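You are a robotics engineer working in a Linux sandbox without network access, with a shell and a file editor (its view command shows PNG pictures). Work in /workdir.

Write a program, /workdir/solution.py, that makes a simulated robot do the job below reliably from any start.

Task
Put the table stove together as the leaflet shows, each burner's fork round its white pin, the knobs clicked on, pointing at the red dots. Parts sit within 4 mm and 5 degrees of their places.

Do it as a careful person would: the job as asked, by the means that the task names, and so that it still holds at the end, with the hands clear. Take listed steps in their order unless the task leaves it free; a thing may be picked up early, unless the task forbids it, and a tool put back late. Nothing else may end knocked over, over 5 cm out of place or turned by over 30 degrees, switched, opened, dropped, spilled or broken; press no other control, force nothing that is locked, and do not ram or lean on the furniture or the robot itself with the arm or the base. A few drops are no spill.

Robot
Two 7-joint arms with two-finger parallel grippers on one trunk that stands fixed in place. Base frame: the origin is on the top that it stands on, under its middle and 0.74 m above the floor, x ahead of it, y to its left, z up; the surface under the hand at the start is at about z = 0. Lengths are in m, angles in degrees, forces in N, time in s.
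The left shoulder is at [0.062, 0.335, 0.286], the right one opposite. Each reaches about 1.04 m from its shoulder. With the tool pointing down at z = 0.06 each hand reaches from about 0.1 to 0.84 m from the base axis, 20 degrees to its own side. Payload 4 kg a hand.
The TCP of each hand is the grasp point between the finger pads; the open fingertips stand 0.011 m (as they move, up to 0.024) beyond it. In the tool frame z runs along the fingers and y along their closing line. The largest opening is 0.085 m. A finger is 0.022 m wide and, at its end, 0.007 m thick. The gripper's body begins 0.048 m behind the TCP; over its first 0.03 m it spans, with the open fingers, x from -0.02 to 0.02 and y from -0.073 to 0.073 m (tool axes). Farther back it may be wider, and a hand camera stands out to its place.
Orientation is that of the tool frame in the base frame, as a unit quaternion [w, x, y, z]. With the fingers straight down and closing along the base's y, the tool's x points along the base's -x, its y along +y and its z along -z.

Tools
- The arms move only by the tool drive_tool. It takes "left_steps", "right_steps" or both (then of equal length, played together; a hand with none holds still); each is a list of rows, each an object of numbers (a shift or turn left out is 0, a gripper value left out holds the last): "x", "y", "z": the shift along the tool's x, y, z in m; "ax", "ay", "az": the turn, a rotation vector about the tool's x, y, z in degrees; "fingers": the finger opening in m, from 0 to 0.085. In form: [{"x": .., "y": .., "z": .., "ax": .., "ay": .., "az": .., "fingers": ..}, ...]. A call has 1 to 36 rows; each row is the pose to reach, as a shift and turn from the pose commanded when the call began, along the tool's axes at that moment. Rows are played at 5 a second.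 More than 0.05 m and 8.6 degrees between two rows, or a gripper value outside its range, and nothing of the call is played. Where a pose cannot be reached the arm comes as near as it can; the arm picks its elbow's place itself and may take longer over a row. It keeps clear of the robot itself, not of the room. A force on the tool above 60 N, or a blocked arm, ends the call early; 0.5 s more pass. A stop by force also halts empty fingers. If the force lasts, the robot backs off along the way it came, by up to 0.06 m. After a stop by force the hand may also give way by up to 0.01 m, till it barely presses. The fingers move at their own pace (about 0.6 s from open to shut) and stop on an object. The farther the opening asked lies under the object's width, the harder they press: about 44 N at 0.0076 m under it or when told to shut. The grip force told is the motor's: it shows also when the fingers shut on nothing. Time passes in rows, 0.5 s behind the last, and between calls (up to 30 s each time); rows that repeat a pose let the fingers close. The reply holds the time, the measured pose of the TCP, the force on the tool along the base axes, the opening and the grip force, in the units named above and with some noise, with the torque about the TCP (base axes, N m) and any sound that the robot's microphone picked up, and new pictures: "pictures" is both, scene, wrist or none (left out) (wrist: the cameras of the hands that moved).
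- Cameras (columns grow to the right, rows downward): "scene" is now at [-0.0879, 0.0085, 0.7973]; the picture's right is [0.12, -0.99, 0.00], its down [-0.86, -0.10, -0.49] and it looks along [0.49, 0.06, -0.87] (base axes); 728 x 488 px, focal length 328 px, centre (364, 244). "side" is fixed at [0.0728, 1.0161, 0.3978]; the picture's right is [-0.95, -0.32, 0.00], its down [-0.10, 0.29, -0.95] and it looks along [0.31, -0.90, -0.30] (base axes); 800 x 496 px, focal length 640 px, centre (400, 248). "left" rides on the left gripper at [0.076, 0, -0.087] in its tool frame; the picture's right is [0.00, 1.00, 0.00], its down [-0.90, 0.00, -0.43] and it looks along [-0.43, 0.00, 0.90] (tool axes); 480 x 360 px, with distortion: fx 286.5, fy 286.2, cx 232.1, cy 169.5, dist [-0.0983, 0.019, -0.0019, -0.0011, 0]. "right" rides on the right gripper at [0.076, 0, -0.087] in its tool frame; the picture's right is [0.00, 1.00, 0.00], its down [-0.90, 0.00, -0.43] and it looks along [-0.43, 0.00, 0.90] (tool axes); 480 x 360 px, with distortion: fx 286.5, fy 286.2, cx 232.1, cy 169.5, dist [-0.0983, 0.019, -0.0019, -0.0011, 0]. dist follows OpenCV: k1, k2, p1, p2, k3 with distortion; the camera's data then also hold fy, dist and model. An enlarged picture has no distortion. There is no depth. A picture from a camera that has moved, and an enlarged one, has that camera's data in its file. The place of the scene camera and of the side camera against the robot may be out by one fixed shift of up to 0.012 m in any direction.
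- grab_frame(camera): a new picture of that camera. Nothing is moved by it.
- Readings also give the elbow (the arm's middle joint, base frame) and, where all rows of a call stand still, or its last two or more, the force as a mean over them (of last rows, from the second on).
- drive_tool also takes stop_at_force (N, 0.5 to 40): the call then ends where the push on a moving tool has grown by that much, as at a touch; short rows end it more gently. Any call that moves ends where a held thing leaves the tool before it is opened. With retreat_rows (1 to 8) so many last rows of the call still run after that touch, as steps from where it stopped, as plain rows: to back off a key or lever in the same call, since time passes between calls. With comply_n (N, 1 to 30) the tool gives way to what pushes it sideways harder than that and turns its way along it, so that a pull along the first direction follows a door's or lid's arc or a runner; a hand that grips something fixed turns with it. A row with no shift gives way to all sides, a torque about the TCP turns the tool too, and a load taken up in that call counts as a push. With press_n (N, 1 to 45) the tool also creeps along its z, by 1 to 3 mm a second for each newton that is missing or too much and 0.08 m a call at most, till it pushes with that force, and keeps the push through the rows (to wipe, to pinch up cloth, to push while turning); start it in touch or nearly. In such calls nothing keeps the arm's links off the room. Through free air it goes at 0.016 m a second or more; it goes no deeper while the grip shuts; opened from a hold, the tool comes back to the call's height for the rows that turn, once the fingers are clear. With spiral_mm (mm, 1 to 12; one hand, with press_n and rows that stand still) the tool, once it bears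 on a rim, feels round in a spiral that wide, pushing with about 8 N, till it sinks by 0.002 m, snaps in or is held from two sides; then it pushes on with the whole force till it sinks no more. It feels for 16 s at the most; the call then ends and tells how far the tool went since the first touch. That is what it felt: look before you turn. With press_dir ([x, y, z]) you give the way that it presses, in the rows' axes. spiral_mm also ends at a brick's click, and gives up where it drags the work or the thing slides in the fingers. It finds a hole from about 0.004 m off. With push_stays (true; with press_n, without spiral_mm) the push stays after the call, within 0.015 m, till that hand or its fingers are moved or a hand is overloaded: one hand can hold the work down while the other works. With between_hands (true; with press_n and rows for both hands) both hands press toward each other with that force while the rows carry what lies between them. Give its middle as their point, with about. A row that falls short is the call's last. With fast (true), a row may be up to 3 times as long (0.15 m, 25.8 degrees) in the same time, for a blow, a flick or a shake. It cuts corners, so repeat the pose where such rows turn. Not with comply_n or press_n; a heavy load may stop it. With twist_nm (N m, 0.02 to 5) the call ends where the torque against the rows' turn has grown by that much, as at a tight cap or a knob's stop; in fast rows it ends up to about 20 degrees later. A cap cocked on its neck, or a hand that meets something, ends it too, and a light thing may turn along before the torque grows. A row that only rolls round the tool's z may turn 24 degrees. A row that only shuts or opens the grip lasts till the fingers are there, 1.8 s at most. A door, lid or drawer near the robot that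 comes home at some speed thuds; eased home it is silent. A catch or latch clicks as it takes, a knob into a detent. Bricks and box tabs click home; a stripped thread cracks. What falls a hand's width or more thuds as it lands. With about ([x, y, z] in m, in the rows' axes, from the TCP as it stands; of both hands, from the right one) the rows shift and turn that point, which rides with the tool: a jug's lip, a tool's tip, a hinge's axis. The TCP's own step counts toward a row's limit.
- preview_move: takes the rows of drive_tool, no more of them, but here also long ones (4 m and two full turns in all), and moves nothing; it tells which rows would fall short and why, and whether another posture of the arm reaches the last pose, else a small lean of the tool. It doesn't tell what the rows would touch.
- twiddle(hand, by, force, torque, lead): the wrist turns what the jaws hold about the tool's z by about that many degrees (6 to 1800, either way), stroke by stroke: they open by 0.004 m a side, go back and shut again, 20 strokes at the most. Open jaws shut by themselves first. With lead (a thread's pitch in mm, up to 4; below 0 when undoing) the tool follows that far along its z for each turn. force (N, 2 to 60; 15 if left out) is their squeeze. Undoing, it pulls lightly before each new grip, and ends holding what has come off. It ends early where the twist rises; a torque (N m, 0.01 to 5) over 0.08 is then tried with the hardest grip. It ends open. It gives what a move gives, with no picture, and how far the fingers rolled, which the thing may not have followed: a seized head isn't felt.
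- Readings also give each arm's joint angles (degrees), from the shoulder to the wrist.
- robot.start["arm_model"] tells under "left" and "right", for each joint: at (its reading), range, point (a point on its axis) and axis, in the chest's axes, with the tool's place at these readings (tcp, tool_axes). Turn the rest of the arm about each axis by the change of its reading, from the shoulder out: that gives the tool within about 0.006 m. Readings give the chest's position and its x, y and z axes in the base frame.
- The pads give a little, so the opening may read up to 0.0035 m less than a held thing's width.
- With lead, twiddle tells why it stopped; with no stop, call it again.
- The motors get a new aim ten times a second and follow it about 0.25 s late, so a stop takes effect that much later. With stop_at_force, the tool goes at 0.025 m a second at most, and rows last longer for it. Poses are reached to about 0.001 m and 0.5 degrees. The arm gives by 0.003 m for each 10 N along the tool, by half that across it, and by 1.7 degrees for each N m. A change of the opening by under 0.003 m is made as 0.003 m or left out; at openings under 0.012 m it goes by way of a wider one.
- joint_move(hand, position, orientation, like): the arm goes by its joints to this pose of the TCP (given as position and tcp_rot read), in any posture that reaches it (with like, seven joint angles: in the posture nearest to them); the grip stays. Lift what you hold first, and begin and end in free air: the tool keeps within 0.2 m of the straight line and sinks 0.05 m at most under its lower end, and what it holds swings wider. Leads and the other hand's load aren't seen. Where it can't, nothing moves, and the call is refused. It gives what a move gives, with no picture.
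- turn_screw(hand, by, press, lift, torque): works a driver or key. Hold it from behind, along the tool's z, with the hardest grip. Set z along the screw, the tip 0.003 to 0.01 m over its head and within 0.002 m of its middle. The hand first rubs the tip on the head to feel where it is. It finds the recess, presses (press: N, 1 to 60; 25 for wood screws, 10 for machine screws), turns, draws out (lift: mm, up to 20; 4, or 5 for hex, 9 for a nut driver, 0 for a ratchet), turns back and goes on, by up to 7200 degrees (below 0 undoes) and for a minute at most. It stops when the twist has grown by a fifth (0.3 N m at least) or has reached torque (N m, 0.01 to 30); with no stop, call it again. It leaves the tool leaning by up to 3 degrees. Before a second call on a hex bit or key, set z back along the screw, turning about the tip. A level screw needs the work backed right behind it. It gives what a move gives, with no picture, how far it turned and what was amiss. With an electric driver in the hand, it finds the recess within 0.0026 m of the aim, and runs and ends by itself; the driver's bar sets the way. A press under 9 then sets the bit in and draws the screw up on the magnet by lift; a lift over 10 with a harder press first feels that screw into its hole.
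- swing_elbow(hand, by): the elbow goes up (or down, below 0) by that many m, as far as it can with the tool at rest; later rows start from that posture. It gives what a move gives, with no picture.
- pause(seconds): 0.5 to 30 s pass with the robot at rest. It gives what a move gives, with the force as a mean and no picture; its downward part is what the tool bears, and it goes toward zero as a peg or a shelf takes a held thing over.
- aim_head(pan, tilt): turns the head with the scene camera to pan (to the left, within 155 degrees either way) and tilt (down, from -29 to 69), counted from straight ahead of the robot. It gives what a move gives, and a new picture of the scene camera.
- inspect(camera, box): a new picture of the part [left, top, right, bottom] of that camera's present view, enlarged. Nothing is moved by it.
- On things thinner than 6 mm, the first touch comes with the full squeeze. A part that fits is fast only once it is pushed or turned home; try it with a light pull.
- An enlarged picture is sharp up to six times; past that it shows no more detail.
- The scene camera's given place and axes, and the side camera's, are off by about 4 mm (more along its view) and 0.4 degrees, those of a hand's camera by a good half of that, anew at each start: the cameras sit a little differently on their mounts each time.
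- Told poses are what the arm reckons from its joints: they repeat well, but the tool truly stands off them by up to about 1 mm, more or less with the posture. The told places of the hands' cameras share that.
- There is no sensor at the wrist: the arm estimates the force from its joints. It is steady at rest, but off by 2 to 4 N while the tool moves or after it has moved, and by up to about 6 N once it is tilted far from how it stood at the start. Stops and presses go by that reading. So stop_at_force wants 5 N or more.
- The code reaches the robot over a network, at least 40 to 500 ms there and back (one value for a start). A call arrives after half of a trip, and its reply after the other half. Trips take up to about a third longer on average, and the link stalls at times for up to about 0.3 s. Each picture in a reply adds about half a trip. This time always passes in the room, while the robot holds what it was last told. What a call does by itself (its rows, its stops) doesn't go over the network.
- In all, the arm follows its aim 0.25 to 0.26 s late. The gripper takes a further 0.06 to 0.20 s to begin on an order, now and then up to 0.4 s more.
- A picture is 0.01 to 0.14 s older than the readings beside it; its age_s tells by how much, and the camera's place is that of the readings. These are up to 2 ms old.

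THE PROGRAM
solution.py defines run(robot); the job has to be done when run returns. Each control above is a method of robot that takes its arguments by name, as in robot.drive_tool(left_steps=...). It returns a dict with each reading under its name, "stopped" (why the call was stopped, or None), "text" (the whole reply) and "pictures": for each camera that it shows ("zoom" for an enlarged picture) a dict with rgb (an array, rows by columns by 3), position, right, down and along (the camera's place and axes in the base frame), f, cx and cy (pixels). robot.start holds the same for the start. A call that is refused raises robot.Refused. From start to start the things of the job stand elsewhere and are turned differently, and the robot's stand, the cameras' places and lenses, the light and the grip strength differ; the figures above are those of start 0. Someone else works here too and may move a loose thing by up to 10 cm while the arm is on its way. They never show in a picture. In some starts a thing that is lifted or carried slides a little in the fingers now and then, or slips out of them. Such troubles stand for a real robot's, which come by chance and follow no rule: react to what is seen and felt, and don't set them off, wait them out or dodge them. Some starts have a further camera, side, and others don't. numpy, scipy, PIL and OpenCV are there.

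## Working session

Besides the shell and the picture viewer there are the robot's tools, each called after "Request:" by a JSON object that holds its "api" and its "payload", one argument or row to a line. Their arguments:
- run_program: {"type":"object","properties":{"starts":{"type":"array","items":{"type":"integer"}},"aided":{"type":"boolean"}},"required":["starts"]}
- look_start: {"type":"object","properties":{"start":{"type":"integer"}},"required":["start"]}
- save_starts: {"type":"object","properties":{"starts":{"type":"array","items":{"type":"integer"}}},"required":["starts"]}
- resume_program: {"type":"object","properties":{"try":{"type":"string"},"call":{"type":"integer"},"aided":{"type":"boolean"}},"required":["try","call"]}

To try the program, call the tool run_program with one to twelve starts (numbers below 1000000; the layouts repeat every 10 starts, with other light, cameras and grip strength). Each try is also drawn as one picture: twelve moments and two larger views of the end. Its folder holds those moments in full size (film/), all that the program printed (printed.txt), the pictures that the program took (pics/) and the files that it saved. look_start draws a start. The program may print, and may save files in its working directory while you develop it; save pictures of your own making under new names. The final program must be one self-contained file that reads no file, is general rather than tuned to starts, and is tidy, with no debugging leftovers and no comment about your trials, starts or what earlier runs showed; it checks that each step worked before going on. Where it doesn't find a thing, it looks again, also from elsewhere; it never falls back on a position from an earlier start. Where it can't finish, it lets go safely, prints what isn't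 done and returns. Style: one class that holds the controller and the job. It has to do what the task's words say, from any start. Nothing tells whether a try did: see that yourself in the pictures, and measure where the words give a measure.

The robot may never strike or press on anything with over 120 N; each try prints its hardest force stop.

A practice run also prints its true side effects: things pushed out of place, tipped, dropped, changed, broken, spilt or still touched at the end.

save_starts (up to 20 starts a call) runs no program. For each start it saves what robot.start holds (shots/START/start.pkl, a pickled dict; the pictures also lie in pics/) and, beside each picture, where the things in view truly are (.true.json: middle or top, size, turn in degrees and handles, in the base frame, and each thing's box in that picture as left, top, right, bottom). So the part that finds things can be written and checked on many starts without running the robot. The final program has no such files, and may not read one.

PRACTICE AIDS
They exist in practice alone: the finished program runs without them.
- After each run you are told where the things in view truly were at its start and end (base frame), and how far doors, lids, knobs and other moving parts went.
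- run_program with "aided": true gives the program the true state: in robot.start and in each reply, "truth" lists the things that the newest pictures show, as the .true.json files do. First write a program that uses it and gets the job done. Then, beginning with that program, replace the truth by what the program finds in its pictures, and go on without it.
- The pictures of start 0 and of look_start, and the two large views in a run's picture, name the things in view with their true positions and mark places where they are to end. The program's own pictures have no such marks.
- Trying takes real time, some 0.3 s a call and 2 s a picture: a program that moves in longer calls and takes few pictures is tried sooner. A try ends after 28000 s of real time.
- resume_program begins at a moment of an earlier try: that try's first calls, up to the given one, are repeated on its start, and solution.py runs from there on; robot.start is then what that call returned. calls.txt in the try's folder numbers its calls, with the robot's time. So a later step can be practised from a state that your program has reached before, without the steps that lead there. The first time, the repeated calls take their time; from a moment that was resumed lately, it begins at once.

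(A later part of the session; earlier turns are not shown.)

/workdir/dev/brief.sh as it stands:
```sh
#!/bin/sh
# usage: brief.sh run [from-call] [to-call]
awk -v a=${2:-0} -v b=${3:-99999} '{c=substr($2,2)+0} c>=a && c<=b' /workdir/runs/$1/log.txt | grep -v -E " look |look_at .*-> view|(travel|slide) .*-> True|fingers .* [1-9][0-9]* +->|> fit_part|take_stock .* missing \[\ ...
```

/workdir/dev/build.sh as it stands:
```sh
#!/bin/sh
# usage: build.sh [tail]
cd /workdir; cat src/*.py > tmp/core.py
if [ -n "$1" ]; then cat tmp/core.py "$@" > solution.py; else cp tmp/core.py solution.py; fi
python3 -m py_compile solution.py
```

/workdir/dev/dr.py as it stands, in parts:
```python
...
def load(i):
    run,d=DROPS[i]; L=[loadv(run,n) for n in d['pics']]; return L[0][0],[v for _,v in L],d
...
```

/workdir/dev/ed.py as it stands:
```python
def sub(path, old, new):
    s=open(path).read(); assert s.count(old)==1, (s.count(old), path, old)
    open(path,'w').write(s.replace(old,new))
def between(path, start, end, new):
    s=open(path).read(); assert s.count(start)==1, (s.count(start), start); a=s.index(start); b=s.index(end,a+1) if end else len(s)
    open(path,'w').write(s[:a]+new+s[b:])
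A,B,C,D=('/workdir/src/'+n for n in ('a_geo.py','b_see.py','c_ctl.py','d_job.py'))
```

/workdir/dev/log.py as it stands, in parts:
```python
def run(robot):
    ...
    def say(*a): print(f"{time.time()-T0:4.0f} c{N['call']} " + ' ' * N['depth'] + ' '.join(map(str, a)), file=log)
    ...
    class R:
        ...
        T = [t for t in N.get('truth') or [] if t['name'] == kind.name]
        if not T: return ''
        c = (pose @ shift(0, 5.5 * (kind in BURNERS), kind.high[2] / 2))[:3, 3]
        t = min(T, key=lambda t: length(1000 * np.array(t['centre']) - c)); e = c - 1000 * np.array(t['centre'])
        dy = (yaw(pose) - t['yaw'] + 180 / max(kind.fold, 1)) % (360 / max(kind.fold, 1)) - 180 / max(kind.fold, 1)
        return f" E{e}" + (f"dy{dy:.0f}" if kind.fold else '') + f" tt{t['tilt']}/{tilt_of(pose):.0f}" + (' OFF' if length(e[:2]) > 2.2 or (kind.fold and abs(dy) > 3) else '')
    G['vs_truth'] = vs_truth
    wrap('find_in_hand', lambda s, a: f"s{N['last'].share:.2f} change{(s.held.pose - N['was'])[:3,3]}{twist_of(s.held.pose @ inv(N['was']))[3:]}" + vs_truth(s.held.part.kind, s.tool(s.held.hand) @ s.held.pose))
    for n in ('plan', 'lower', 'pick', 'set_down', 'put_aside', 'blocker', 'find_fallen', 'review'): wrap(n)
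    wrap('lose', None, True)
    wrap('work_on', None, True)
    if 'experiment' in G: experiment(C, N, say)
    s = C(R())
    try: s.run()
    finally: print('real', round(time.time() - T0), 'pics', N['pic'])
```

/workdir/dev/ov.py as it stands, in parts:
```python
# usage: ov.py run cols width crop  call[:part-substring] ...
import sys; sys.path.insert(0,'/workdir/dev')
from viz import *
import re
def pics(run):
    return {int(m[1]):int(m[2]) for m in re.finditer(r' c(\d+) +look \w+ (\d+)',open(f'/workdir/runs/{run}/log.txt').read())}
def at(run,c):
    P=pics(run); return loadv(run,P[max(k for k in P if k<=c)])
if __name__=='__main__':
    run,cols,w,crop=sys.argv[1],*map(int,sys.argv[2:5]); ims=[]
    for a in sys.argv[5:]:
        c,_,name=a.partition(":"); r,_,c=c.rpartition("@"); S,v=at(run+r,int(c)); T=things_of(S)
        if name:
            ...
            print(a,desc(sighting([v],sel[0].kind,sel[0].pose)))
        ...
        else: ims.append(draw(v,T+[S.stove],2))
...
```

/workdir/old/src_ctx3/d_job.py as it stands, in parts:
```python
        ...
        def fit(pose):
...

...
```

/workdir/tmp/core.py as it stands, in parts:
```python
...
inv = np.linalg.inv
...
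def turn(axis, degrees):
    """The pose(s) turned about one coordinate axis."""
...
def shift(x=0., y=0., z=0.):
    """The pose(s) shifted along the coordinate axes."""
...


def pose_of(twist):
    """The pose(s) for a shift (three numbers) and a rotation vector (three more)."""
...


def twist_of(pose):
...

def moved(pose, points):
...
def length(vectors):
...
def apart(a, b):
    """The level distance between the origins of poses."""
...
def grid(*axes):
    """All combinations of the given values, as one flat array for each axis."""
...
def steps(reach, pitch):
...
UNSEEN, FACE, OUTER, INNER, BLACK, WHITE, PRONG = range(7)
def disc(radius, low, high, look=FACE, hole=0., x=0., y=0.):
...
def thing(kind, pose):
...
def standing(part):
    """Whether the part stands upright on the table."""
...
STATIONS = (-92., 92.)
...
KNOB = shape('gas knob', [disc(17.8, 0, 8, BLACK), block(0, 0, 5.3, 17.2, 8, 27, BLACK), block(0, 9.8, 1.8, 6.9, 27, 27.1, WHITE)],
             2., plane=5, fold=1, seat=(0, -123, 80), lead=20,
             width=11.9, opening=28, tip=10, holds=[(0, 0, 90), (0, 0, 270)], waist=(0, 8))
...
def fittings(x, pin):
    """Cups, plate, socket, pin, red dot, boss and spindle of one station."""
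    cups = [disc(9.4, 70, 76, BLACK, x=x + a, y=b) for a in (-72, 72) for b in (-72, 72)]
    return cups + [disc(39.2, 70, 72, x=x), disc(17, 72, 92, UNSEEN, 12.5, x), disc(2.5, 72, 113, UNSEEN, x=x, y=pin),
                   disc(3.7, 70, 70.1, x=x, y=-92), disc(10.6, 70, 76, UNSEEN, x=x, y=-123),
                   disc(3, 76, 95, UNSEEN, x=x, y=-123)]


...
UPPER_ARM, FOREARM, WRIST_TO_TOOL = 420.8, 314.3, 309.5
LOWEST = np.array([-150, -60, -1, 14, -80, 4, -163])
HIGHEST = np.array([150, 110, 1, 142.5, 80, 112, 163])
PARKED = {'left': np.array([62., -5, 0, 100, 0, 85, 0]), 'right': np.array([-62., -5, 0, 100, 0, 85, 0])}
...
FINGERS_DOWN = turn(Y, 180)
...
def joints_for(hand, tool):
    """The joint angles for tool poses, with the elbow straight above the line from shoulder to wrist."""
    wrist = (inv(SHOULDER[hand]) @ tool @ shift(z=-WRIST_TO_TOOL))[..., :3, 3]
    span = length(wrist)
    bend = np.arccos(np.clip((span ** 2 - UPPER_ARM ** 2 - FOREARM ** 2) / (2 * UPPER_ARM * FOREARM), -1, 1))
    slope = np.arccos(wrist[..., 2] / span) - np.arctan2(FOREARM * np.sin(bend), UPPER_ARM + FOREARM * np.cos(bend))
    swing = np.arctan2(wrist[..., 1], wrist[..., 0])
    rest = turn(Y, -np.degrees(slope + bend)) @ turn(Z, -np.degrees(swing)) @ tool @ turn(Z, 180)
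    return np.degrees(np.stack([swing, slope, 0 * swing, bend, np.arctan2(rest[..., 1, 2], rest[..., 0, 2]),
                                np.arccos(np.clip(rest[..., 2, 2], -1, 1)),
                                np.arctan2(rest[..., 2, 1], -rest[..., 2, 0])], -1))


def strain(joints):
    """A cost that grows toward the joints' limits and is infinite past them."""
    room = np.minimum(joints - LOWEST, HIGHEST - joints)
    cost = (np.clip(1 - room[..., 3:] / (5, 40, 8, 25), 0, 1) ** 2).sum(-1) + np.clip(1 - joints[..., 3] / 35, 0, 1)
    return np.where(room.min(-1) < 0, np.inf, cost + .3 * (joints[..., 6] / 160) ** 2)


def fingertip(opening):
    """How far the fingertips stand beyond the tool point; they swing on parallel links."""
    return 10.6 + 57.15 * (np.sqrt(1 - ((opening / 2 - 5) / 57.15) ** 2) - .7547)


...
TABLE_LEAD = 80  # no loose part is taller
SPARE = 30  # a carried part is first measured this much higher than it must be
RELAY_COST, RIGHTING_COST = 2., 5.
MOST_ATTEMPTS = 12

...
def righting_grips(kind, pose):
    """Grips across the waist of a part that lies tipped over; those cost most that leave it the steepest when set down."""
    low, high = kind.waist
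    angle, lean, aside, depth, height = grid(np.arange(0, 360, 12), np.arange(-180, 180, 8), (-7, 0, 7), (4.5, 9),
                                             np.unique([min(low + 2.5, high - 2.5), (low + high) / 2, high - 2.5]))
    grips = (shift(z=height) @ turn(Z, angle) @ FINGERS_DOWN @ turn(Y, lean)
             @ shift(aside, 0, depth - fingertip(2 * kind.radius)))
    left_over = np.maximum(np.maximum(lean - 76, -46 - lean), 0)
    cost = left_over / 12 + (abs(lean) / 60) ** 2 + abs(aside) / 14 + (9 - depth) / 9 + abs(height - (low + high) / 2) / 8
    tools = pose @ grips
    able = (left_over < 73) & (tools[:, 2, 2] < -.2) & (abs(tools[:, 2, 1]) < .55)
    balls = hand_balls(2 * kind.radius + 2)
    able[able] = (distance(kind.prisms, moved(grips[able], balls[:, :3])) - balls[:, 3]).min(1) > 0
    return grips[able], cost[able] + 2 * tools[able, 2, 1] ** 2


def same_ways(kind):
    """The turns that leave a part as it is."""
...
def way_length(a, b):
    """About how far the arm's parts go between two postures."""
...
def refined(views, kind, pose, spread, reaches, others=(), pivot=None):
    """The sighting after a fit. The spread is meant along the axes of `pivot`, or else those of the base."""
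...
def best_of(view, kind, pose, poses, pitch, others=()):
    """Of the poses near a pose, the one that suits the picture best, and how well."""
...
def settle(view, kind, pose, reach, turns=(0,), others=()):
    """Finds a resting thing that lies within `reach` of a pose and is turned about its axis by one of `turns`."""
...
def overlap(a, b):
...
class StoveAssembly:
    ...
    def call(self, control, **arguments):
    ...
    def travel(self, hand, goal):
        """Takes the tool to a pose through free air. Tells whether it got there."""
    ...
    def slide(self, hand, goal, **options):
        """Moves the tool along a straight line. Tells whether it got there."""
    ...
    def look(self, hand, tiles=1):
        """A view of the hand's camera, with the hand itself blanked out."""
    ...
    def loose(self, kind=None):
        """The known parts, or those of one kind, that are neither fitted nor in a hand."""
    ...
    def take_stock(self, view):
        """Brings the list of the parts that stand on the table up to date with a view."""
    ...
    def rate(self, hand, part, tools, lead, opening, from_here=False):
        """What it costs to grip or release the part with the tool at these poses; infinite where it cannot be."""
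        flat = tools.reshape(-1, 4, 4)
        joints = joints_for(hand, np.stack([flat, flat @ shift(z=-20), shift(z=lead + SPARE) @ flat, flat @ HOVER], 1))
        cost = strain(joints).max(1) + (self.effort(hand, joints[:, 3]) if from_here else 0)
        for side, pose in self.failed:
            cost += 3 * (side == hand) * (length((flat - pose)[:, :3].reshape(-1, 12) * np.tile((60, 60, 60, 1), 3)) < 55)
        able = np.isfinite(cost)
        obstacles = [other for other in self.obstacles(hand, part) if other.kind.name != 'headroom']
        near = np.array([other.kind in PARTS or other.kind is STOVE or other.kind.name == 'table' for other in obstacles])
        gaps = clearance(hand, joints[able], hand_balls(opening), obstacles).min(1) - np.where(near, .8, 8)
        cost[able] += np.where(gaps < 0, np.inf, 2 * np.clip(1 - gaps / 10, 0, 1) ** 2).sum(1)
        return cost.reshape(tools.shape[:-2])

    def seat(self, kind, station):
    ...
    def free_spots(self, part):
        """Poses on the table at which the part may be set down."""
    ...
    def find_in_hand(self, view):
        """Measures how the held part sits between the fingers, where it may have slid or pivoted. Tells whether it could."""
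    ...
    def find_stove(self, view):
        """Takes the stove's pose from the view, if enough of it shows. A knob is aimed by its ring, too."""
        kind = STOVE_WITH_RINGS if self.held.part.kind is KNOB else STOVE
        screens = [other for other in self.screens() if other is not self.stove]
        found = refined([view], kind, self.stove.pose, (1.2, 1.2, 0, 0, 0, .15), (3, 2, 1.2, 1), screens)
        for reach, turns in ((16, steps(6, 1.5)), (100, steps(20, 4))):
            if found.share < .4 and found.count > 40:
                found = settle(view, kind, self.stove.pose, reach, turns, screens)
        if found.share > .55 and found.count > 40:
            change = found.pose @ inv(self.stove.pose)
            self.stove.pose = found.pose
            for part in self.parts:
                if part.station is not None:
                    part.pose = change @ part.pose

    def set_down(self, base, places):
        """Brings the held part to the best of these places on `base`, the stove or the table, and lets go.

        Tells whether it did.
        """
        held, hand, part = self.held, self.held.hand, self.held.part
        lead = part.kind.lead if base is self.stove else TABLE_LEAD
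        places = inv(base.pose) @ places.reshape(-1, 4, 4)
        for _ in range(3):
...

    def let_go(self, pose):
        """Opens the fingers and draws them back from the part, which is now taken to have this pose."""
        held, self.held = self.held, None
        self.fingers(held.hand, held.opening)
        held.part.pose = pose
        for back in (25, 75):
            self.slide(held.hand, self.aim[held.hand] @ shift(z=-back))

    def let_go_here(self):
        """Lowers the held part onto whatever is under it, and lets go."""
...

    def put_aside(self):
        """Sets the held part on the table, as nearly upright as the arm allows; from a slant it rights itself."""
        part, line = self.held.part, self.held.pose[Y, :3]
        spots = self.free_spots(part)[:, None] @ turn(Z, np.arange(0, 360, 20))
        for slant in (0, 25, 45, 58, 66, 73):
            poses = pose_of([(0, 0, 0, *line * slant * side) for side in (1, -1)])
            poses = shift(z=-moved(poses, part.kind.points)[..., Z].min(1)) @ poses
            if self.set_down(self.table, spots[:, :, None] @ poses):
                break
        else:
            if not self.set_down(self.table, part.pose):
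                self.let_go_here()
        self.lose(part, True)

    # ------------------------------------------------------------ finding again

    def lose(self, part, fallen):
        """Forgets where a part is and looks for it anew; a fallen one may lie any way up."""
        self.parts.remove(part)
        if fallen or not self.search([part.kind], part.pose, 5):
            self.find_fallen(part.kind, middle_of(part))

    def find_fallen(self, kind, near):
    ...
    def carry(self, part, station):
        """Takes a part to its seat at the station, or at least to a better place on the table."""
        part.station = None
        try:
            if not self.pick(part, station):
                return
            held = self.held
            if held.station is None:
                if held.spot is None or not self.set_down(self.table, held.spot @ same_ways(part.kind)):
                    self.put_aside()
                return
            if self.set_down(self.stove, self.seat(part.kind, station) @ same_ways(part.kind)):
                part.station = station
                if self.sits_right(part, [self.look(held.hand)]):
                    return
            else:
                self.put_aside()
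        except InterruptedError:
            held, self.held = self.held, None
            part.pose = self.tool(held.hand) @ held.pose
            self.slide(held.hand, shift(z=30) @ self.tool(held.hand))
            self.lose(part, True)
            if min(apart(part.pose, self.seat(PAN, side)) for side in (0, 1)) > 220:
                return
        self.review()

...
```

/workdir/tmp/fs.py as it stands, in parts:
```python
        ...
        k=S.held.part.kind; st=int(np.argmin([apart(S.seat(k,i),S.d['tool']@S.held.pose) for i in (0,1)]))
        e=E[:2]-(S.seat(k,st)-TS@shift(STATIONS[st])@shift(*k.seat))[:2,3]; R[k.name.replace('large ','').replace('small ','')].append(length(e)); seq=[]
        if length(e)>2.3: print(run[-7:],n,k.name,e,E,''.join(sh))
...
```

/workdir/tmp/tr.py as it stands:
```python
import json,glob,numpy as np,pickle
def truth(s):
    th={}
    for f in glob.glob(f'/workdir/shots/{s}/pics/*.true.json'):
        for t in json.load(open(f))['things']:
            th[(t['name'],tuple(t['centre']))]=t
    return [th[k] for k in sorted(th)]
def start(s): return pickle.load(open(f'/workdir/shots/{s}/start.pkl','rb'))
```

```bash
cd /workdir; python3 - <<'EOF'
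s=open('tmp/fs.py').read()
s=s.replace("""    seq=[]
""","""    seq=[]; F={}
    for f in sorted(glob.glob(f'/workdir/runs/{run}/v*.pkl'))[-8:]:
        d=pickle.load(open(f,'rb'))
        for t in d['truth'] or []:
            c=1000*np.array(t['centre']); l=moved(inv(d['stove']),c[None])[0]
            if t['name']=='gas knob' or 'flame' in t['name'] or 'cap' in t['name']: F.setdefault((t['name']=='gas knob',int(l[0]>0)),{})[t['name']]=c[:2]
    F={k:np.mean(list(v.values()),0) for k,v in F.items()}
""")
s=s.replace("(S.seat(k,st)-TS@shift(STATIONS[st])@shift(*k.seat))[:2,3]","(S.seat(k,st)[:2,3]-F[k.seat[1]<0,st])")
open('tmp/fs.py','w').write(s)
EOF
OMP_NUM_THREADS=1 python3 tmp/fs.py 018 017_start44 017_start21
cat > tmp/e6.py <<'EOF'
import sys; sys.path.insert(0,'dev')
from ed import *
between(D,"        found = refined([view], kind, self.stove.pose, (1.2","            change = found.pose @ inv","""        _, likeliest = best_of(view, kind, self.stove.pose, shift(*grid(steps(5, .5), steps(5, .5))) @ self.stove.pose, 1, screens)
        found = max((refined([view], kind, start, (1.2, 1.2, 0, 0, 0, .15), (2, 1.2, 1), screens) for start in (self.stove.pose, likeliest)),
                    key=lambda fit: fit.evidence)
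        for reach, turns in ((16, steps(6, 1.5)), (100, steps(20, 4))):
            if found.share < .4 and found.count > 60:
                found = settle(view, kind, self.stove.pose, reach, turns, screens)
        if found.share > .5 and found.count > 24:
""")
sub(A,"disc(10.6, 70, 76, UNSEEN, x=x, y=-123)","disc(10.6, 70, 76, x=x, y=-123)")
EOF
python3 tmp/e6.py; dev/build.sh dev/log.py; echo; OMP_NUM_THREADS=1 python3 tmp/fs.py 018 017_start44 017_start21
```

```text
start22 35 large burner [2.4 2.7] [-0.1  1.   0.7] uuu
start36 94 knob ring [-3.4  1.3] [-2.   0.4 -0.2] --
start36 95 knob ring [-3.9 -0.9] [-2.5 -1.8 -0.5] -
drip pan 16 0.88 1.63 1.88
burner 16 1.09 1.75 3.62
flame ring 16 0.90 1.82 2.23
burner cap 16 0.57 1.05 2.05
pan support 16 1.22 1.90 2.25
knob ring 18 1.28 2.45 4.06
gas knob 16 0.67 1.39 1.54

start22 35 large burner [2.4 2.7] [-0.1  1.   0.7] uuu
drip pan 16 0.87 1.63 1.87
burner 16 1.11 1.74 3.62
flame ring 16 0.90 1.83 2.23
burner cap 16 0.67 1.31 1.99
pan support 16 1.20 1.79 2.24
knob ring 18 0.89 1.28 1.54
gas knob 16 0.66 1.39 1.56
```

```bash
cd /workdir; dev/brief.sh 018_start22 | grep -E "find_stove|calibrate|work_on.*[01] *$|sits_right" | head -30 | cut -c1-150; python3 dev/ov.py 018_start22 2 900 0 $(grep -E "look \w+ (33|35)$" runs/018_start22/log.txt | awk '{print substr($2,2)}')
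```

```text
c16 calibrate left -> None <326.6 -83.7 -0.0 y-180.0 t0.0>[-1.14, -0.34, 2.47, 0.1, 0.0, 0.05]
c28 calibrate right -> None <328.0 -83.4 0.0 y-179.7 t0.0>[-1.14, 0.57, 2.61, -0.03, 0.25, 0.19]
c59 > work_on drip pan 0
c72 find_stove -> None stove<326.3 -84.1 0.0 y-180.0 t0.0>s0.79n160
c74 find_stove -> None stove<325.8 -84.2 0.0 y-180.0 t0.0>s0.65n130
c79 sits_right drip pan<417.8 -84.2 70.0 y135.0 t0.0>s0.99n126 [view] -> True drip pan<417.9 -83.8 70.3 y135.0 t0.1>s0.87n137
c79 > work_on drip pan 1
c94 find_stove -> None stove<327.1 -83.7 0.0 y-179.8 t0.0>s0.74n173
c96 find_stove -> None stove<327.1 -84.0 0.0 y-179.8 t0.0>s0.77n138
c101 sits_right drip pan<235.1 -84.3 70.0 y30.2 t0.0>s0.95n129 [view] -> True drip pan<235.3 -84.0 70.4 y30.2 t0.1>s0.89n137
c101 > work_on large burner 0
c117 find_stove -> None stove<325.9 -84.0 0.0 y-179.8 t0.0>s0.75n145
c119 find_stove -> None stove<325.7 -84.1 0.0 y-179.9 t0.0>s0.72n109
c121 find_stove -> None stove<325.4 -84.1 0.0 y-179.9 t0.0>s0.76n119
c123 find_stove -> None stove<326.0 -84.2 0.0 y-180.0 t0.0>s0.69n111
c128 sits_right large burner<418.0 -84.2 76.0 y-180.0 t0.0>s0.93n161 [view] -> True large burner<417.9 -84.8 76.3 y178.6 t0.4>s0.80n167
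c128 > work_on small burner 1
c143 find_stove -> None stove<327.5 -83.1 0.0 y-179.9 t0.0>s0.82n101
c145 find_stove -> None stove<327.3 -82.9 0.0 y-179.8 t0.0>s0.78n96
c150 sits_right small burner<235.3 -83.2 76.0 y-179.8 t0.0>s0.94n161 [view] -> True small burner<235.5 -82.8 76.4 y-179.9 t0.6>s0.84n153
c150 > work_on large flame ring 0
c163 find_stove -> None stove<326.8 -83.6 0.0 y-179.9 t0.0>s0.86n111
c165 find_stove -> None stove<326.3 -83.5 0.0 y180.0 t0.0>s0.78n94
c170 sits_right large flame ring<418.3 -83.5 100.0 y-60.0 t0.0>s0.98n123 [view] -> True large flame ring<418.3 -84.1 99.9 y-60.0 t0.3>s0.98n123
c170 > work_on small flame ring 1
c184 find_stove -> None stove<326.6 -83.2 0.0 y-179.9 t0.0>s0.73n121
c186 find_stove -> None stove<326.6 -83.3 0.0 y-179.8 t0.0>s0.75n115
c191 sits_right small flame ring<234.6 -83.7 100.0 y90.2 t0.0>s1.00n92 [view] -> True small flame ring<235.3 -83.7 99.8 y90.2 t0.1>s0.86n92
c191 > work_on large burner cap 0
c204 find_stove -> None stove<326.8 -83.6 0.0 y-179.9 t0.0>s0.88n107
```

View /workdir/tmp/a.png

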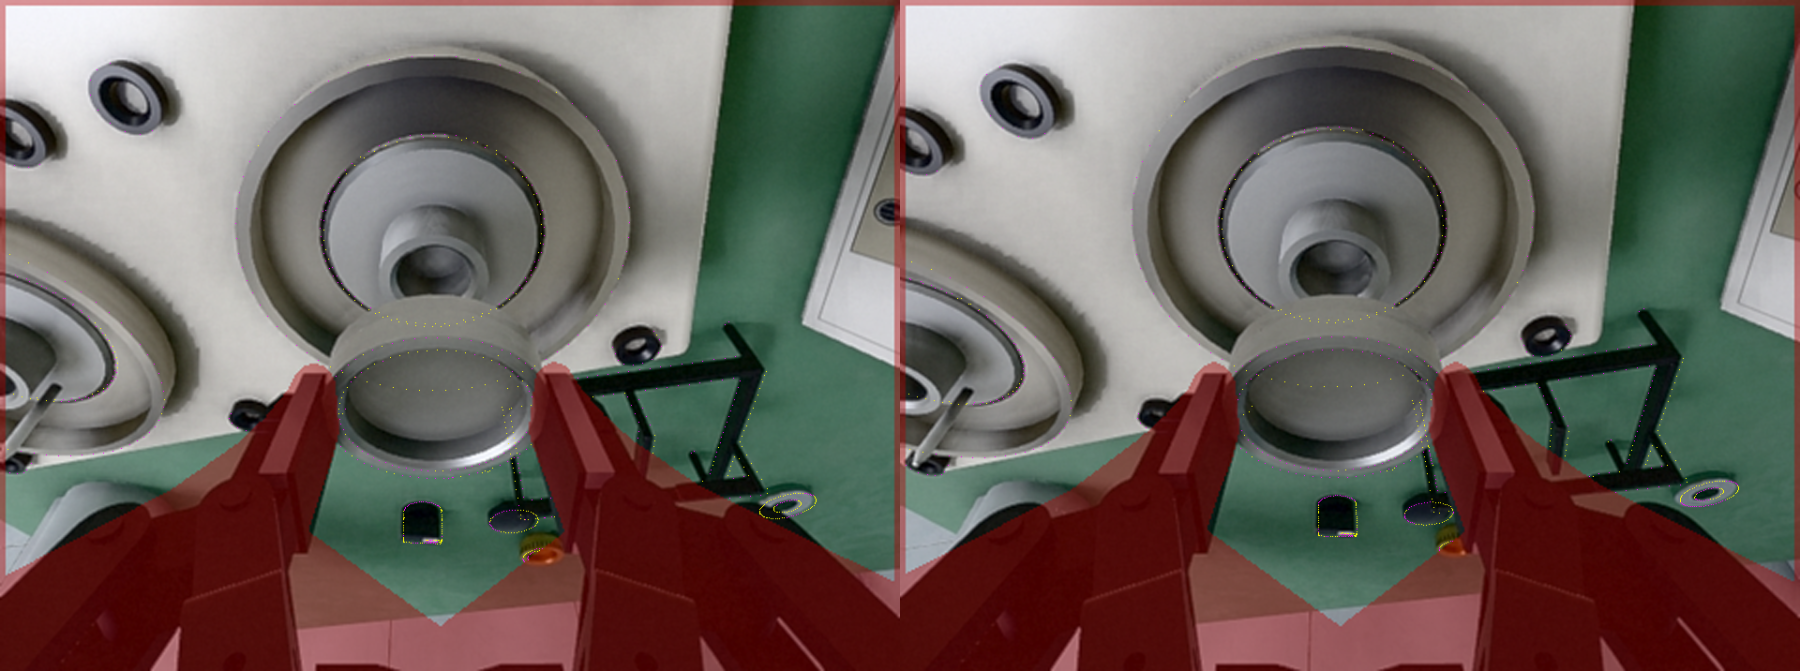

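```bash
cd /workdir; cat > tmp/e7.py <<'EOF'
import sys; sys.path.insert(0,'dev')
from ed import *
sub(A,'''    return np.degrees(np.stack([swing, slope, 0 * swing, bend, np.arctan2(rest[..., 1, 2], rest[..., 0, 2]),
                                np.arccos(np.clip(rest[..., 2, 2], -1, 1)),
                                np.arctan2(rest[..., 2, 1], -rest[..., 2, 0])], -1))
''','''    side = np.where(rest[..., 0, 2] < 0, -1, 1)  # the wrist bends back rather than roll the forearm past a quarter turn
    return np.degrees(np.stack([swing, slope, 0 * swing, bend, np.arctan2(side * rest[..., 1, 2], side * rest[..., 0, 2]),
                                side * np.arccos(np.clip(rest[..., 2, 2], -1, 1)),
                                np.arctan2(side * rest[..., 2, 1], -side * rest[..., 2, 0])], -1))
''')
between(A,'def strain(','def fingertip(','''def strain(joints):
    """A cost that grows toward the joints' limits and a straight wrist, and is infinite past them."""
    room = np.minimum(joints - LOWEST, HIGHEST - joints)
    room[..., 5] = np.minimum(room[..., 5], abs(joints[..., 5]) - 4)
    cost = (np.clip(1 - room[..., 3:] / (5, 45, 8, 25), 0, 1) ** 2).sum(-1) + np.clip(1 - joints[..., 3] / 35, 0, 1)
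    return np.where(room.min(-1) < 0, np.inf, cost + .3 * (joints[..., 6] / 160) ** 2 + .7 * (joints[..., 5] < 0))


''')
sub(A,"-80, 4, -163","-86, -100, -163"); sub(A,"142.5, 80, 112","142.5, 86, 112")
sub(A,'''    cost = left_over / 12 + (abs''','''    cost = left_over / 10 + 4 * (left_over > STEEPEST) + (abs''')
sub(A,"able = (left_over < 73) & (tools","able = (tools")
sub(A,"MOST_ATTEMPTS = 12","STEEPEST = 66  # let go at no steeper a slant, a part falls onto its base\nMOST_ATTEMPTS = 12")
sub(C,'''        for side, pose in self.failed:
''','''        cost[np.ptp(joints[..., 4], axis=1) > 50] = np.inf
        for side, pose in self.failed:
''')
between(D,'    def set_down(','    def let_go(','''    def bring_over(self, places, lead):
        """Carries the held part to above the handiest of these poses. Returns that pose, or None."""
        held, places = self.held, places.reshape(-1, 4, 4)
        tools = places @ inv(held.pose)
        joints = joints_for(held.hand, tools)
        cost = self.rate(held.hand, held.part, tools, lead, held.opening, True) + apart(tools, self.stove.pose) / 300
        for _ in range(8):
            if not np.isfinite(cost).any():
                break
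            best = cost.argmin()
            if self.travel(held.hand, shift(z=lead + SPARE) @ tools[best]):
                return places[best]
            cost[way_length(joints, joints[best]) < 100] = np.inf
        return None

    def can_let_go(self, tool, lead):
        return np.isfinite(self.rate(self.held.hand, self.held.part, tool[None], lead, self.held.opening)[0])

    def lower(self, tool):
        """Lowers the held part until it bears. Returns how far above the aim that is."""
        self.slide(self.held.hand, shift(z=-4) @ tool, stop_at_force=7)
        return self.tool(self.held.hand)[Z, 3] - tool[Z, 3]

    def click_on(self, tool):
        """Pushes the held knob down its spindle. Tells whether it was heard to click."""
        hand, self.heard = self.held.hand, ''
        if self.lower(tool) > 9:
            return False
        for force in (28, 38):
            if 'snap' not in self.heard:
                self.slide(hand, shift(z=-force / 2.3) @ tool, stop_at_force=force)
                self.slide(hand, self.tool(hand))
        return 'snap' in self.heard

    def set_on_stove(self, station):
        """Fits the held part, aiming by where one picture shows both it and the stove. Tells whether it did."""
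        held, hand, kind = self.held, self.held.hand, self.held.part.kind
        for _ in range(3):
            place = self.bring_over(self.seat(kind, station) @ same_ways(kind), kind.lead)
            if place is None:
                break
            on_stove = inv(self.stove.pose) @ place
            for _ in range(4):
                view = self.look(hand)
                known = self.find_in_hand(view)
                self.find_stove(view)
                place = self.stove.pose @ on_stove
                tool = place @ inv(held.pose)
                change = twist_of(inv(self.aim[hand] @ held.pose) @ shift(z=kind.lead) @ place)
                ready = known and self.can_let_go(tool, kind.lead)
                if not ready or (length(change[:3]) < 1 and length(change[3:]) < 1.2):
                    break
                self.slide(hand, shift(z=kind.lead) @ tool)
            above = self.aim[hand]
            if ready and (self.click_on(tool) if kind is KNOB else self.lower(tool) < 3):
                self.let_go(place)
                return True
            self.slide(hand, shift(z=SPARE) @ above)
            self.failed.append((hand, tool))
        return False

    def set_on_table(self, places):
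        """Sets the held part down at one of these poses. Tells whether it did."""
        held, hand = self.held, self.held.hand
        for _ in range(3):
            place = self.bring_over(places, TABLE_LEAD)
            if place is None:
                break
            planned, view = place @ inv(held.pose), self.look(hand)
            self.find_in_hand(view)
            self.take_stock(view)
            tool = place @ inv(held.pose) if self.can_let_go(place @ inv(held.pose), TABLE_LEAD) else planned
            if self.can_let_go(tool, TABLE_LEAD) and not any(overlap(thing(held.part.kind, place), other) for other in self.loose()):
                if self.slide(hand, shift(z=TABLE_LEAD) @ tool) and self.lower(tool) < 15:
                    self.let_go(place)
                    return True
                self.slide(hand, shift(z=TABLE_LEAD + SPARE) @ planned)
            self.failed.append((hand, planned))
        return False

''')
between(D,'    def put_aside(','    # ------------------------------------------------------------ finding again','''    def put_aside(self):
        """Sets the held part on the table as nearly upright as the arm allows, or else the way it lay."""
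        part, line = self.held.part, self.held.pose[Y, :3]
        spots = self.free_spots(part)[:, None] @ turn(Z, np.arange(0, 360, 20))
        slants = [pose_of([(0, 0, 0, *line * slant * side) for side in (1, -1)]) for slant in (0, 20, 35, 48, 57, STEEPEST)]
        for poses in slants + [shift(*-part.pose[:3, 3]) @ part.pose[None]]:
            if self.set_on_table(spots[:, :, None] @ shift(z=-moved(poses, part.kind.points)[..., Z].min(1)) @ poses):
                break
        else:
            self.let_go_here()
        self.lose(part, not standing(part))

''')
sub(D,"not self.set_down(self.table, held.spot @ same_ways(part.kind)):","not self.set_on_table(held.spot @ same_ways(part.kind)):")
sub(D,"if self.set_down(self.stove, self.seat(part.kind, station) @ same_ways(part.kind)):","if self.set_on_stove(station):")
sub('dev/log.py',"'lower', 'pick', 'set_down',","'lower', 'click_on', 'pick', 'set_on_stove', 'set_on_table',")
EOF
python3 tmp/e7.py; cat > dev/drop.py <<'EOF'


def experiment(C, N, say):
    """dev only: drops parts on purpose"""
    pick = C.pick; dropped = []; R = {}
    def g(s, part, station):
        if not R: R['r'] = np.random.default_rng(int(s.robot.start['pictures']['left']['rgb'].sum()) % 99991)
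        rng = R['r']; ok = pick(s, part, station); kind = part.kind
        key = (kind.name, station)
        if not ok or station is None or key in dropped or s.held.station is None: return ok
        dropped.append(key)
        if rng.random() > (P_SMALL if kind.radius < 60 else P_BIG): return ok
        hand = s.held.hand; T = s.tool(hand); on_stove = rng.random() < P_STOVE
        for _ in range(60):
            if on_stove: P = moved(s.stove.pose, np.array([[rng.uniform(-170, 170), rng.uniform(-140, 80), rng.uniform(175, 220) + kind.tip]]))[0]
            else: P = T[:3, 3] * (1, 1, 0) + (rng.uniform(-80, 80), rng.uniform(-80, 80), rng.uniform(110, 150) + kind.tip)
            lean = rng.uniform(-25, 25) if kind.radius > 60 or on_stove else rng.uniform(*LEAN)
            G = turn(Z, rng.uniform(0, 360)) @ FINGERS_DOWN @ turn(Y, lean) @ turn(X, rng.uniform(-10, 10)); G[:3, 3] = P
            if (abs(moved(inv(s.table.pose), P[None])[0, :2]) < s.table.half - 130).all() and strain(joints_for(hand, G)) < 1.5 and s.travel(hand, G): break
        say('DROP', kind.name, s.tool(hand)[:3, 3].round(), 'stove' if on_stove else '', round(lean))
        s.call('drive_tool', **{hand + '_steps': [dict(fingers=.085)]}); s.call('pause', seconds=1.5)
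        raise InterruptedError
    C.pick = g
EOF
echo "P_SMALL, P_BIG, P_STOVE, LEAN = .6, 0, 0, (80, 125)" > tmp/par.py; dev/build.sh dev/log.py dev/drop.py tmp/par.py; cat tmp/rt.py; OMP_NUM_THREADS=1 python3 tmp/t4.py
```

```text
import sys; sys.path.insert(0,'/workdir/dev'); sys.path.insert(0,'/workdir/tmp')
from t4 import *
REST={'burner':(180,60,33),'flame':(180,90),'cap':(180,),'knob ring':(180,90),'gas':(122,180)}
rng=np.random.default_rng(int(sys.argv[1]))
for s in map(int,sys.argv[1:]):
    S=world(s); out=[]; t0=time.time()
    for kind,stn in LEAFLET_ORDER[2:]:
        x=[p for p in S.parts if p.kind is kind and p.station is None][0]
        key=[k for k in ('cap','flame','burner','knob ring','gas') if k in kind.name]
        if key:
            tilt=REST[key[0]][0] if rng.random()<.6 else rng.choice(REST[key[0]])
            T=turn(Z,rng.uniform(0,360))@turn(Y,tilt); x.pose=shift(*x.pose[:2,3],-moved(T,kind.points)[:,2].min())@T
            p=S.plan(x,stn); o=f'{key[0][:5]}{tilt}:{p.cost:.0f}'
            if np.isfinite(p.cost) and p.station is None and p.spot is None:
                S.held=SimpleNamespace(part=x,pose=inv(p.grip),**vars(p)); line=S.held.pose[1,:3]; spots=S.free_spots(x)[:,None]@turn(Z,np.arange(0,360,20))
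                for slant in (0,25,45,58,66,73,None):
                    if slant is None: break
                    poses=pose_of([(0,0,0,*line*slant*side) for side in (1,-1)]); poses=shift(z=-moved(poses,kind.points)[...,2].min(1))@poses
                    if np.isfinite(S.rate(p.hand,x,spots[:,:,None]@poses@p.grip,TABLE_LEAD,p.opening,True).min()): break
                o+=f'/L{np.degrees(np.arctan2(p.grip[2,0],-p.grip[2,2])):.0f}>{slant}'; S.held=None
            out.append(o)
        x.pose=S.seat(kind,stn); x.station=stn
    print(s,round(time.time()-t0),' '.join(out),flush=True)
0 10 dpan:r-0(1.5) dpan:r-0(1.7) lner:l-0(1.2) sner:r-0(1.1) ling:r-0(0.6) sing:l-23(3.2) lcap:l-0(0.3) scap:r-0(0.3) port:l-0(0.3) port:r-0(0.3) king:r-0(1.6) king:l-0(1.7) gnob:r-0(0.5) gnob:l-30(6.3)>r-0(0.7)
1 4 dpan:r-0(1.3) dpan:r-0(1.6) lner:r-0(0.7) sner:r-0(0.2) ling:l-0(0.4) sing:r-0(0.2) lcap:r8(0.9) scap:r-0(0.3) port:r-0(0.3) port:r-0(0.5) king:l-0(1.6) king:r-8(2.3) gnob:r-0(0.5) gnob:r-8(1.1)
2 5 dpan:l-0(1.7) dpan:r-0(1.7) lner:l-16(2.3) sner:r-30(4.2) ling:l-0(0.3) sing:r-0(0.2) lcap:l-0(0.3) scap:r-0(0.3) port:r-0(0.4) port:l-0(0.4) king:r-0(1.6) king:l-0(1.6) gnob:l-0(0.4) gnob:r-0(1.0)
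3 11 dpan:r-0(1.3) dpan:r-0(1.6) lner:r-0(0.8) sner:r-0(0.4) ling:l-0(0.3) sing:r-30(5.9) lcap:r-8(1.2) scap:r-0(0.2) port:r-0(0.3) port:r-0(0.5) king:r-0(1.5) king:l8(1.9) gnob:r-0(0.4) gnob:l-8(3.3)>r-8(1.0)
4 4 dpan:l-0(1.7) dpan:r-0(1.7) lner:l-23(3.0) sner:r-16(1.8) ling:l-0(0.3) sing:r-0(0.3) lcap:l-0(0.3) scap:r-0(0.3) port:l-0(0.3) port:r-0(0.3) king:l-0(1.5) king:r-0(1.6) gnob:l-0(0.3) gnob:r-23(3.0)
5 4 dpan:r-0(1.5) dpan:r-0(1.7) lner:l-16(2.4) sner:l-8(1.7) ling:l-0(0.2) sing:r-0(0.3) lcap:l-0(0.3) scap:r-0(0.3) port:l-0(0.3) port:r-0(0.3) king:l-0(1.6) king:r-16(2.4) gnob:r-0(0.2) gnob:l-0(0.3)
6 4 dpan:r-0(1.3) dpan:r-0(1.6) lner:r8(1.4) sner:r-0(0.2) ling:l-0(0.7) sing:r-0(0.2) lcap:r-0(0.6) scap:r-0(0.2) port:r-0(0.3) port:r-0(0.7) king:l-0(1.7) king:r-16(3.1) gnob:r-0(0.5) gnob:r-16(3.4)
7 4 dpan:r-0(1.6) dpan:l-0(1.6) lner:r-8(2.8) sner:r-8(1.6) ling:l16(1.4) sing:r-8(0.7) lcap:r-8(1.3) scap:r-8(0.8) port:r-0(0.3) port:l-0(0.5) king:r-0(1.6) king:l-0(1.7) gnob:r-0(0.5) gnob:r-0(0.7)
8 4 dpan:r-0(1.3) dpan:r-0(1.7) lner:r23(3.2) sner:r-16(2.4) ling:l-0(0.2) sing:l-8(1.9) lcap:l-0(0.3) scap:r-0(0.2) port:r-0(0.4) port:l-0(0.3) king:r-0(1.5) king:r8(2.1) gnob:r-0(0.2) gnob:l-16(1.5)
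9 9 dpan:l-0(1.6) dpan:r-16(2.3) lner:r-8(1.6) sner:r-0(0.8) ling:r-0(0.6) sing:r-0(0.2) lcap:l-0(0.4) scap:r-0(0.2) port:r-0(0.2) port:r-0(0.5) king:l-0(1.6) king:r-0(4.9)>l-0(1.8) gnob:r-0(0.4) gnob:r8(3.2)>l-0(0.8)
```

```bash
cd /workdir; echo "P_SMALL, P_BIG, P_STOVE, LEAN = .55, 0, 0, (55, 90)" > tmp/par.py; dev/build.sh dev/log.py dev/drop.py tmp/par.py
```

```text
(no output)
```

Request:
{"api": "run_program", "payload": {
  "starts": [50,51,52,53,54],
  "aided": true
}}

```text
start 50: the program ran to its end; ended at 1520 s after 672 calls; force stops 0; side effects: none; picture: runs/019_start50/film.png
truly, at the start (base frame, m): table stove middle [0.329, -0.001, 0.057], turned 6.0 degrees; drip pan middle [0.231, 0.308, 0.008], turned -85.0 degrees; large burner middle [0.277, 0.467, 0.016], turned 70.0 degrees; large flame ring middle [0.225, 0.195, 0.01], turned 0.0 degrees; large burner cap middle [0.654, 0.468, 0.008], turned 35.0 degrees; pan support middle [0.458, 0.378, 0.037], turned -94.0 degrees; knob ring middle [0.406, 0.2, 0.005], turned -119.0 degrees; drip pan middle [0.281, -0.242, 0.008], turned -83.0 degrees; small burner middle [0.316, -0.397, 0.016], turned 77.0 degrees; small flame ring middle [0.164, -0.405, 0.01], turned -90.0 degrees; small burner cap middle [0.574, -0.46, 0.008], turned -75.0 degrees; pan support middle [0.582, -0.305, 0.037], turned 3.0 degrees; knob ring middle [0.402, -0.315, 0.005], turned -83.0 degrees; gas knob middle [0.195, 0.47, 0.014], turned -130.0 degrees; gas knob middle [0.39, -0.452, 0.014], turned 48.0 degrees; leaflet middle [0.685, 0.049, 0.133], turned -92.0 degrees
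truly, at the end (base frame, m): table stove middle [0.329, -0.001, 0.057], turned 6.0 degrees; drip pan middle [0.408, 0.042, 0.078], turned 176.0 degrees; large burner middle [0.224, 0.028, 0.092], turned 6.0 degrees; large flame ring middle [0.225, 0.022, 0.11], turned 6.0 degrees; large burner cap middle [0.225, 0.021, 0.12], turned -23.0 degrees; pan support middle [0.409, 0.043, 0.107], turned -83.0 degrees; knob ring middle [0.239, -0.1, 0.075], turned 113.0 degrees; drip pan middle [0.225, 0.022, 0.078], turned -124.0 degrees; small burner middle [0.407, 0.049, 0.092], turned 6.0 degrees; small flame ring middle [0.408, 0.043, 0.11], turned 96.0 degrees; small burner cap middle [0.409, 0.043, 0.12], turned -74.0 degrees; pan support middle [0.225, 0.023, 0.107], turned 6.0 degrees; knob ring middle [0.421, -0.08, 0.075], turned -77.0 degrees; gas knob middle [0.239, -0.1, 0.093], turned 6.0 degrees; gas knob middle [0.421, -0.079, 0.093], turned 6.0 degrees
The stove is put together.
real 1326 pics 160

start 51: the program ran to its end; ended at 408 s after 158 calls; force stops 0; side effects: none; picture: runs/019_start51/film.png
truly, at the start (base frame, m): table stove middle [0.347, -0.265, 0.057], turned -87.0 degrees; drip pan middle [0.286, 0.056, 0.008], turned -81.0 degrees; large burner middle [0.187, 0.191, 0.016], turned 63.0 degrees; large flame ring middle [0.382, 0.254, 0.01], turned 45.0 degrees; large burner cap middle [0.278, 0.335, 0.008], turned -89.0 degrees; pan support middle [0.478, 0.077, 0.037], turned 26.0 degrees; knob ring middle [0.39, 0.345, 0.005], turned 83.0 degrees; drip pan middle [0.167, -0.585, 0.008], turned -12.0 degrees; small burner middle [0.3, -0.595, 0.016], turned -174.0 degrees; small flame ring middle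 [0.217, -0.72, 0.01], turned -168.0 degrees; small burner cap middle [0.465, -0.793, 0.008], turned -72.0 degrees; pan support middle [0.502, -0.597, 0.037], turned -26.0 degrees; knob ring middle [0.646, -0.699, 0.005], turned 90.0 degrees; gas knob middle [0.292, 0.222, 0.014], turned -59.0 degrees; gas knob middle [0.314, -0.74, 0.014], turned 25.0 degrees; leaflet middle [0.704, -0.205, 0.133], turned -88.0 degrees
truly, at the end (base frame, m): table stove middle [0.347, -0.265, 0.057], turned -87.0 degrees; drip pan middle [0.377, -0.162, 0.078], turned -139.0 degrees; large burner middle [0.0, -0.447, 0.016], turned -109.0 degrees; large flame ring middle [0.382, 0.254, 0.01], turned 45.0 degrees; large burner cap middle [0.278, 0.335, 0.008], turned -89.0 degrees; pan support middle [0.478, 0.077, 0.037], turned 26.0 degrees; knob ring middle [0.39, 0.345, 0.005], turned 83.0 degrees; drip pan middle [0.386, -0.345, 0.078], turned 62.0 degrees; small burner middle [0.3, -0.595, 0.016], turned -174.0 degrees; small flame ring middle [0.217, -0.72, 0.01], turned -168.0 degrees; small burner cap middle [0.465, -0.793, 0.008], turned -72.0 degrees; pan support middle [0.502, -0.597, 0.037], turned -26.0 degrees; knob ring middle [0.646, -0.699, 0.005], turned 90.0 degrees; gas knob middle [0.292, 0.222, 0.014], turned -59.0 degrees; gas knob middle [0.314, -0.74, 0.014], turned 25.0 degrees
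Stopped: the large burner lies out of reach. Not fitted: large burner, small burner, large flame ring, small flame ring, large burner cap, small burner cap, pan support, pan support, knob ring, knob ring, gas knob, gas knob
real 619 pics 39

start 52: the program ran to its end; ended at 2167 s after 804 calls; force stops 0; side effects: none; picture: runs/019_start52/film.png
truly, at the start (base frame, m): table stove middle [0.318, -0.049, 0.057], turned -180.0 degrees; drip pan middle [0.223, 0.314, 0.008], turned -25.0 degrees; large burner middle [0.206, 0.486, 0.016], turned -155.0 degrees; large flame ring middle [0.459, 0.39, 0.01], turned 69.0 degrees; large burner cap middle [0.635, 0.355, 0.008], turned 147.0 degrees; pan support middle [0.484, 0.194, 0.037], turned 103.0 degrees; knob ring middle [0.65, 0.537, 0.005], turned 147.0 degrees; drip pan middle [0.197, -0.288, 0.008], turned 86.0 degrees; small flame ring middle [0.424, -0.498, 0.01], turned 118.0 degrees; small burner cap middle [0.405, -0.427, 0.008], turned 90.0 degrees; pan support middle [0.494, -0.301, 0.037], turned -93.0 degrees; knob ring middle [0.646, -0.475, 0.005], turned -76.0 degrees; gas knob middle [0.436, 0.545, 0.014], turned 32.0 degrees; gas knob middle [0.322, -0.412, 0.014], turned -111.0 degrees; leaflet middle [0.705, -0.027, 0.133], turned -89.0 degrees
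truly, at the end (base frame, m): table stove middle [0.316, -0.055, 0.057], turned -178.0 degrees; drip pan middle [0.234, -0.091, 0.078], turned 7.0 degrees; large burner middle [0.419, -0.091, 0.092], turned 179.0 degrees; large flame ring middle [0.419, -0.085, 0.11], turned -100.0 degrees; large burner cap middle [0.42, -0.084, 0.12], turned 95.0 degrees; pan support middle [0.234, -0.092, 0.107], turned -89.0 degrees; knob ring middle [0.231, 0.032, 0.075], turned -45.0 degrees; drip pan middle [0.418, -0.086, 0.078], turned -137.0 degrees; small burner middle [0.235, -0.097, 0.092], turned -180.0 degrees; small flame ring middle [0.236, -0.091, 0.11], turned -151.0 degrees; small burner cap middle [0.236, -0.091, 0.12], turned -41.0 degrees; pan support middle [0.419, -0.087, 0.107], turned -89.0 degrees; knob ring middle [0.415, 0.037, 0.075], turned 0.0 degrees; gas knob middle [0.446, 0.372, 0.012], turned -178.0 degrees; gas knob middle [0.415, 0.036, 0.093], turned -178.0 degrees
Stopped: the gas knob is not to be found. Not fitted: gas knob
real 2126 pics 180

start 53: the program ran to its end; ended at 3072 s after 1259 calls; force stops 0; side effects: none; picture: runs/019_start53/film.png
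truly, at the start (base frame, m): table stove middle [0.356, -0.26, 0.057], turned -90.0 degrees; drip pan middle [0.198, 0.03, 0.008], turned -97.0 degrees; large burner middle [0.218, 0.158, 0.016], turned -158.0 degrees; large flame ring middle [0.415, 0.345, 0.01], turned 133.0 degrees; large burner cap middle [0.17, 0.302, 0.008], turned 100.0 degrees; pan support middle [0.501, 0.041, 0.037], turned -10.0 degrees; knob ring middle [0.35, 0.053, 0.005], turned -147.0 degrees; drip pan middle [0.29, -0.55, 0.008], turned -90.0 degrees; small burner middle [0.102, -0.595, 0.016], turned 159.0 degrees; small flame ring middle [0.16, -0.391, 0.01], turned 150.0 degrees; small burner cap middle [0.358, -0.777, 0.008], turned 149.0 degrees; pan support middle [0.452, -0.555, 0.037], turned -92.0 degrees; knob ring middle [0.509, -0.716, 0.005], turned 92.0 degrees; gas knob middle [0.305, 0.334, 0.014], turned -93.0 degrees; gas knob middle [0.226, -0.72, 0.014], turned -6.0 degrees; leaflet middle [0.706, -0.351, 0.133], turned -90.0 degrees
truly, at the end (base frame, m): table stove middle [0.356, -0.26, 0.057], turned -90.0 degrees; drip pan middle [0.392, -0.16, 0.078], turned -156.0 degrees; large burner middle [0.397, -0.159, 0.092], turned -90.0 degrees; large flame ring middle [0.391, -0.159, 0.11], turned 121.0 degrees; large burner cap middle [0.391, -0.158, 0.12], turned -109.0 degrees; pan support middle [0.392, -0.343, 0.107], turned -180.0 degrees; knob ring middle [0.269, -0.343, 0.075], turned 150.0 degrees; drip pan middle [0.391, -0.344, 0.078], turned -46.0 degrees; small burner middle [0.397, -0.343, 0.092], turned -90.0 degrees; small flame ring middle [0.392, -0.343, 0.11], turned 106.0 degrees; small burner cap middle [0.391, -0.344, 0.12], turned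 -2.0 degrees; pan support middle [0.391, -0.158, 0.107], turned 0.0 degrees; knob ring middle [0.268, -0.16, 0.075], turned 167.0 degrees; gas knob middle [0.268, -0.343, 0.093], turned -90.0 degrees; gas knob middle [0.268, -0.159, 0.093], turned -90.0 degrees
The stove is put together.
real 2990 pics 279

start 54: the program ran to its end; ended at 2769 s after 1123 calls; force stops 2, the hardest at 77 N; side effects: none; picture: runs/019_start54/film.png
truly, at the start (base frame, m): table stove middle [0.334, 0.036, 0.057], turned -25.0 degrees; drip pan middle [0.262, 0.338, 0.008], turned -100.0 degrees; large burner middle [0.146, 0.478, 0.016], turned 36.0 degrees; large flame ring middle [0.57, 0.563, 0.01], turned 7.0 degrees; large burner cap middle [0.292, 0.479, 0.008], turned 160.0 degrees; pan support middle [0.475, 0.363, 0.037], turned -76.0 degrees; knob ring middle [0.441, 0.638, 0.005], turned 5.0 degrees; drip pan middle [0.216, -0.259, 0.008], turned -88.0 degrees; small burner middle [0.25, -0.398, 0.016], turned -56.0 degrees; small flame ring middle [0.552, -0.502, 0.01], turned -7.0 degrees; small burner cap middle [0.623, -0.319, 0.008], turned 44.0 degrees; pan support middle [0.466, -0.31, 0.037], turned 0.0 degrees; knob ring middle [0.614, -0.419, 0.005], turned 31.0 degrees; gas knob middle [0.206, 0.565, 0.014], turned 77.0 degrees; gas knob middle [0.182, -0.499, 0.014], turned 135.0 degrees; leaflet middle [0.683, -0.008, 0.133], turned -89.0 degrees
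truly, at the end (base frame, m): table stove middle [0.334, 0.036, 0.057], turned -25.0 degrees; drip pan middle [0.425, 0.034, 0.078], turned 12.0 degrees; large burner middle [0.259, 0.115, 0.092], turned -25.0 degrees; large flame ring middle [0.257, 0.11, 0.11], turned -33.0 degrees; large burner cap middle [0.258, 0.11, 0.12], turned 75.0 degrees; pan support middle [0.425, 0.034, 0.107], turned -114.0 degrees; knob ring middle [0.206, -0.002, 0.075], turned -125.0 degrees; drip pan middle [0.258, 0.11, 0.078], turned -145.0 degrees; small burner middle [0.427, 0.039, 0.092], turned -25.0 degrees; small flame ring middle [0.425, 0.033, 0.11], turned 102.0 degrees; small burner cap middle [0.426, 0.034, 0.12], turned 94.0 degrees; pan support middle [0.257, 0.111, 0.107], turned -24.0 degrees; knob ring middle [0.373, -0.078, 0.075], turned 80.0 degrees; gas knob middle [0.02, 0.521, 0.012], turned -36.0 degrees; gas knob middle [0.206, -0.002, 0.093], turned -25.0 degrees
Stopped: the gas knob is not to be found. Not fitted: gas knob
real 2809 pics 239
```

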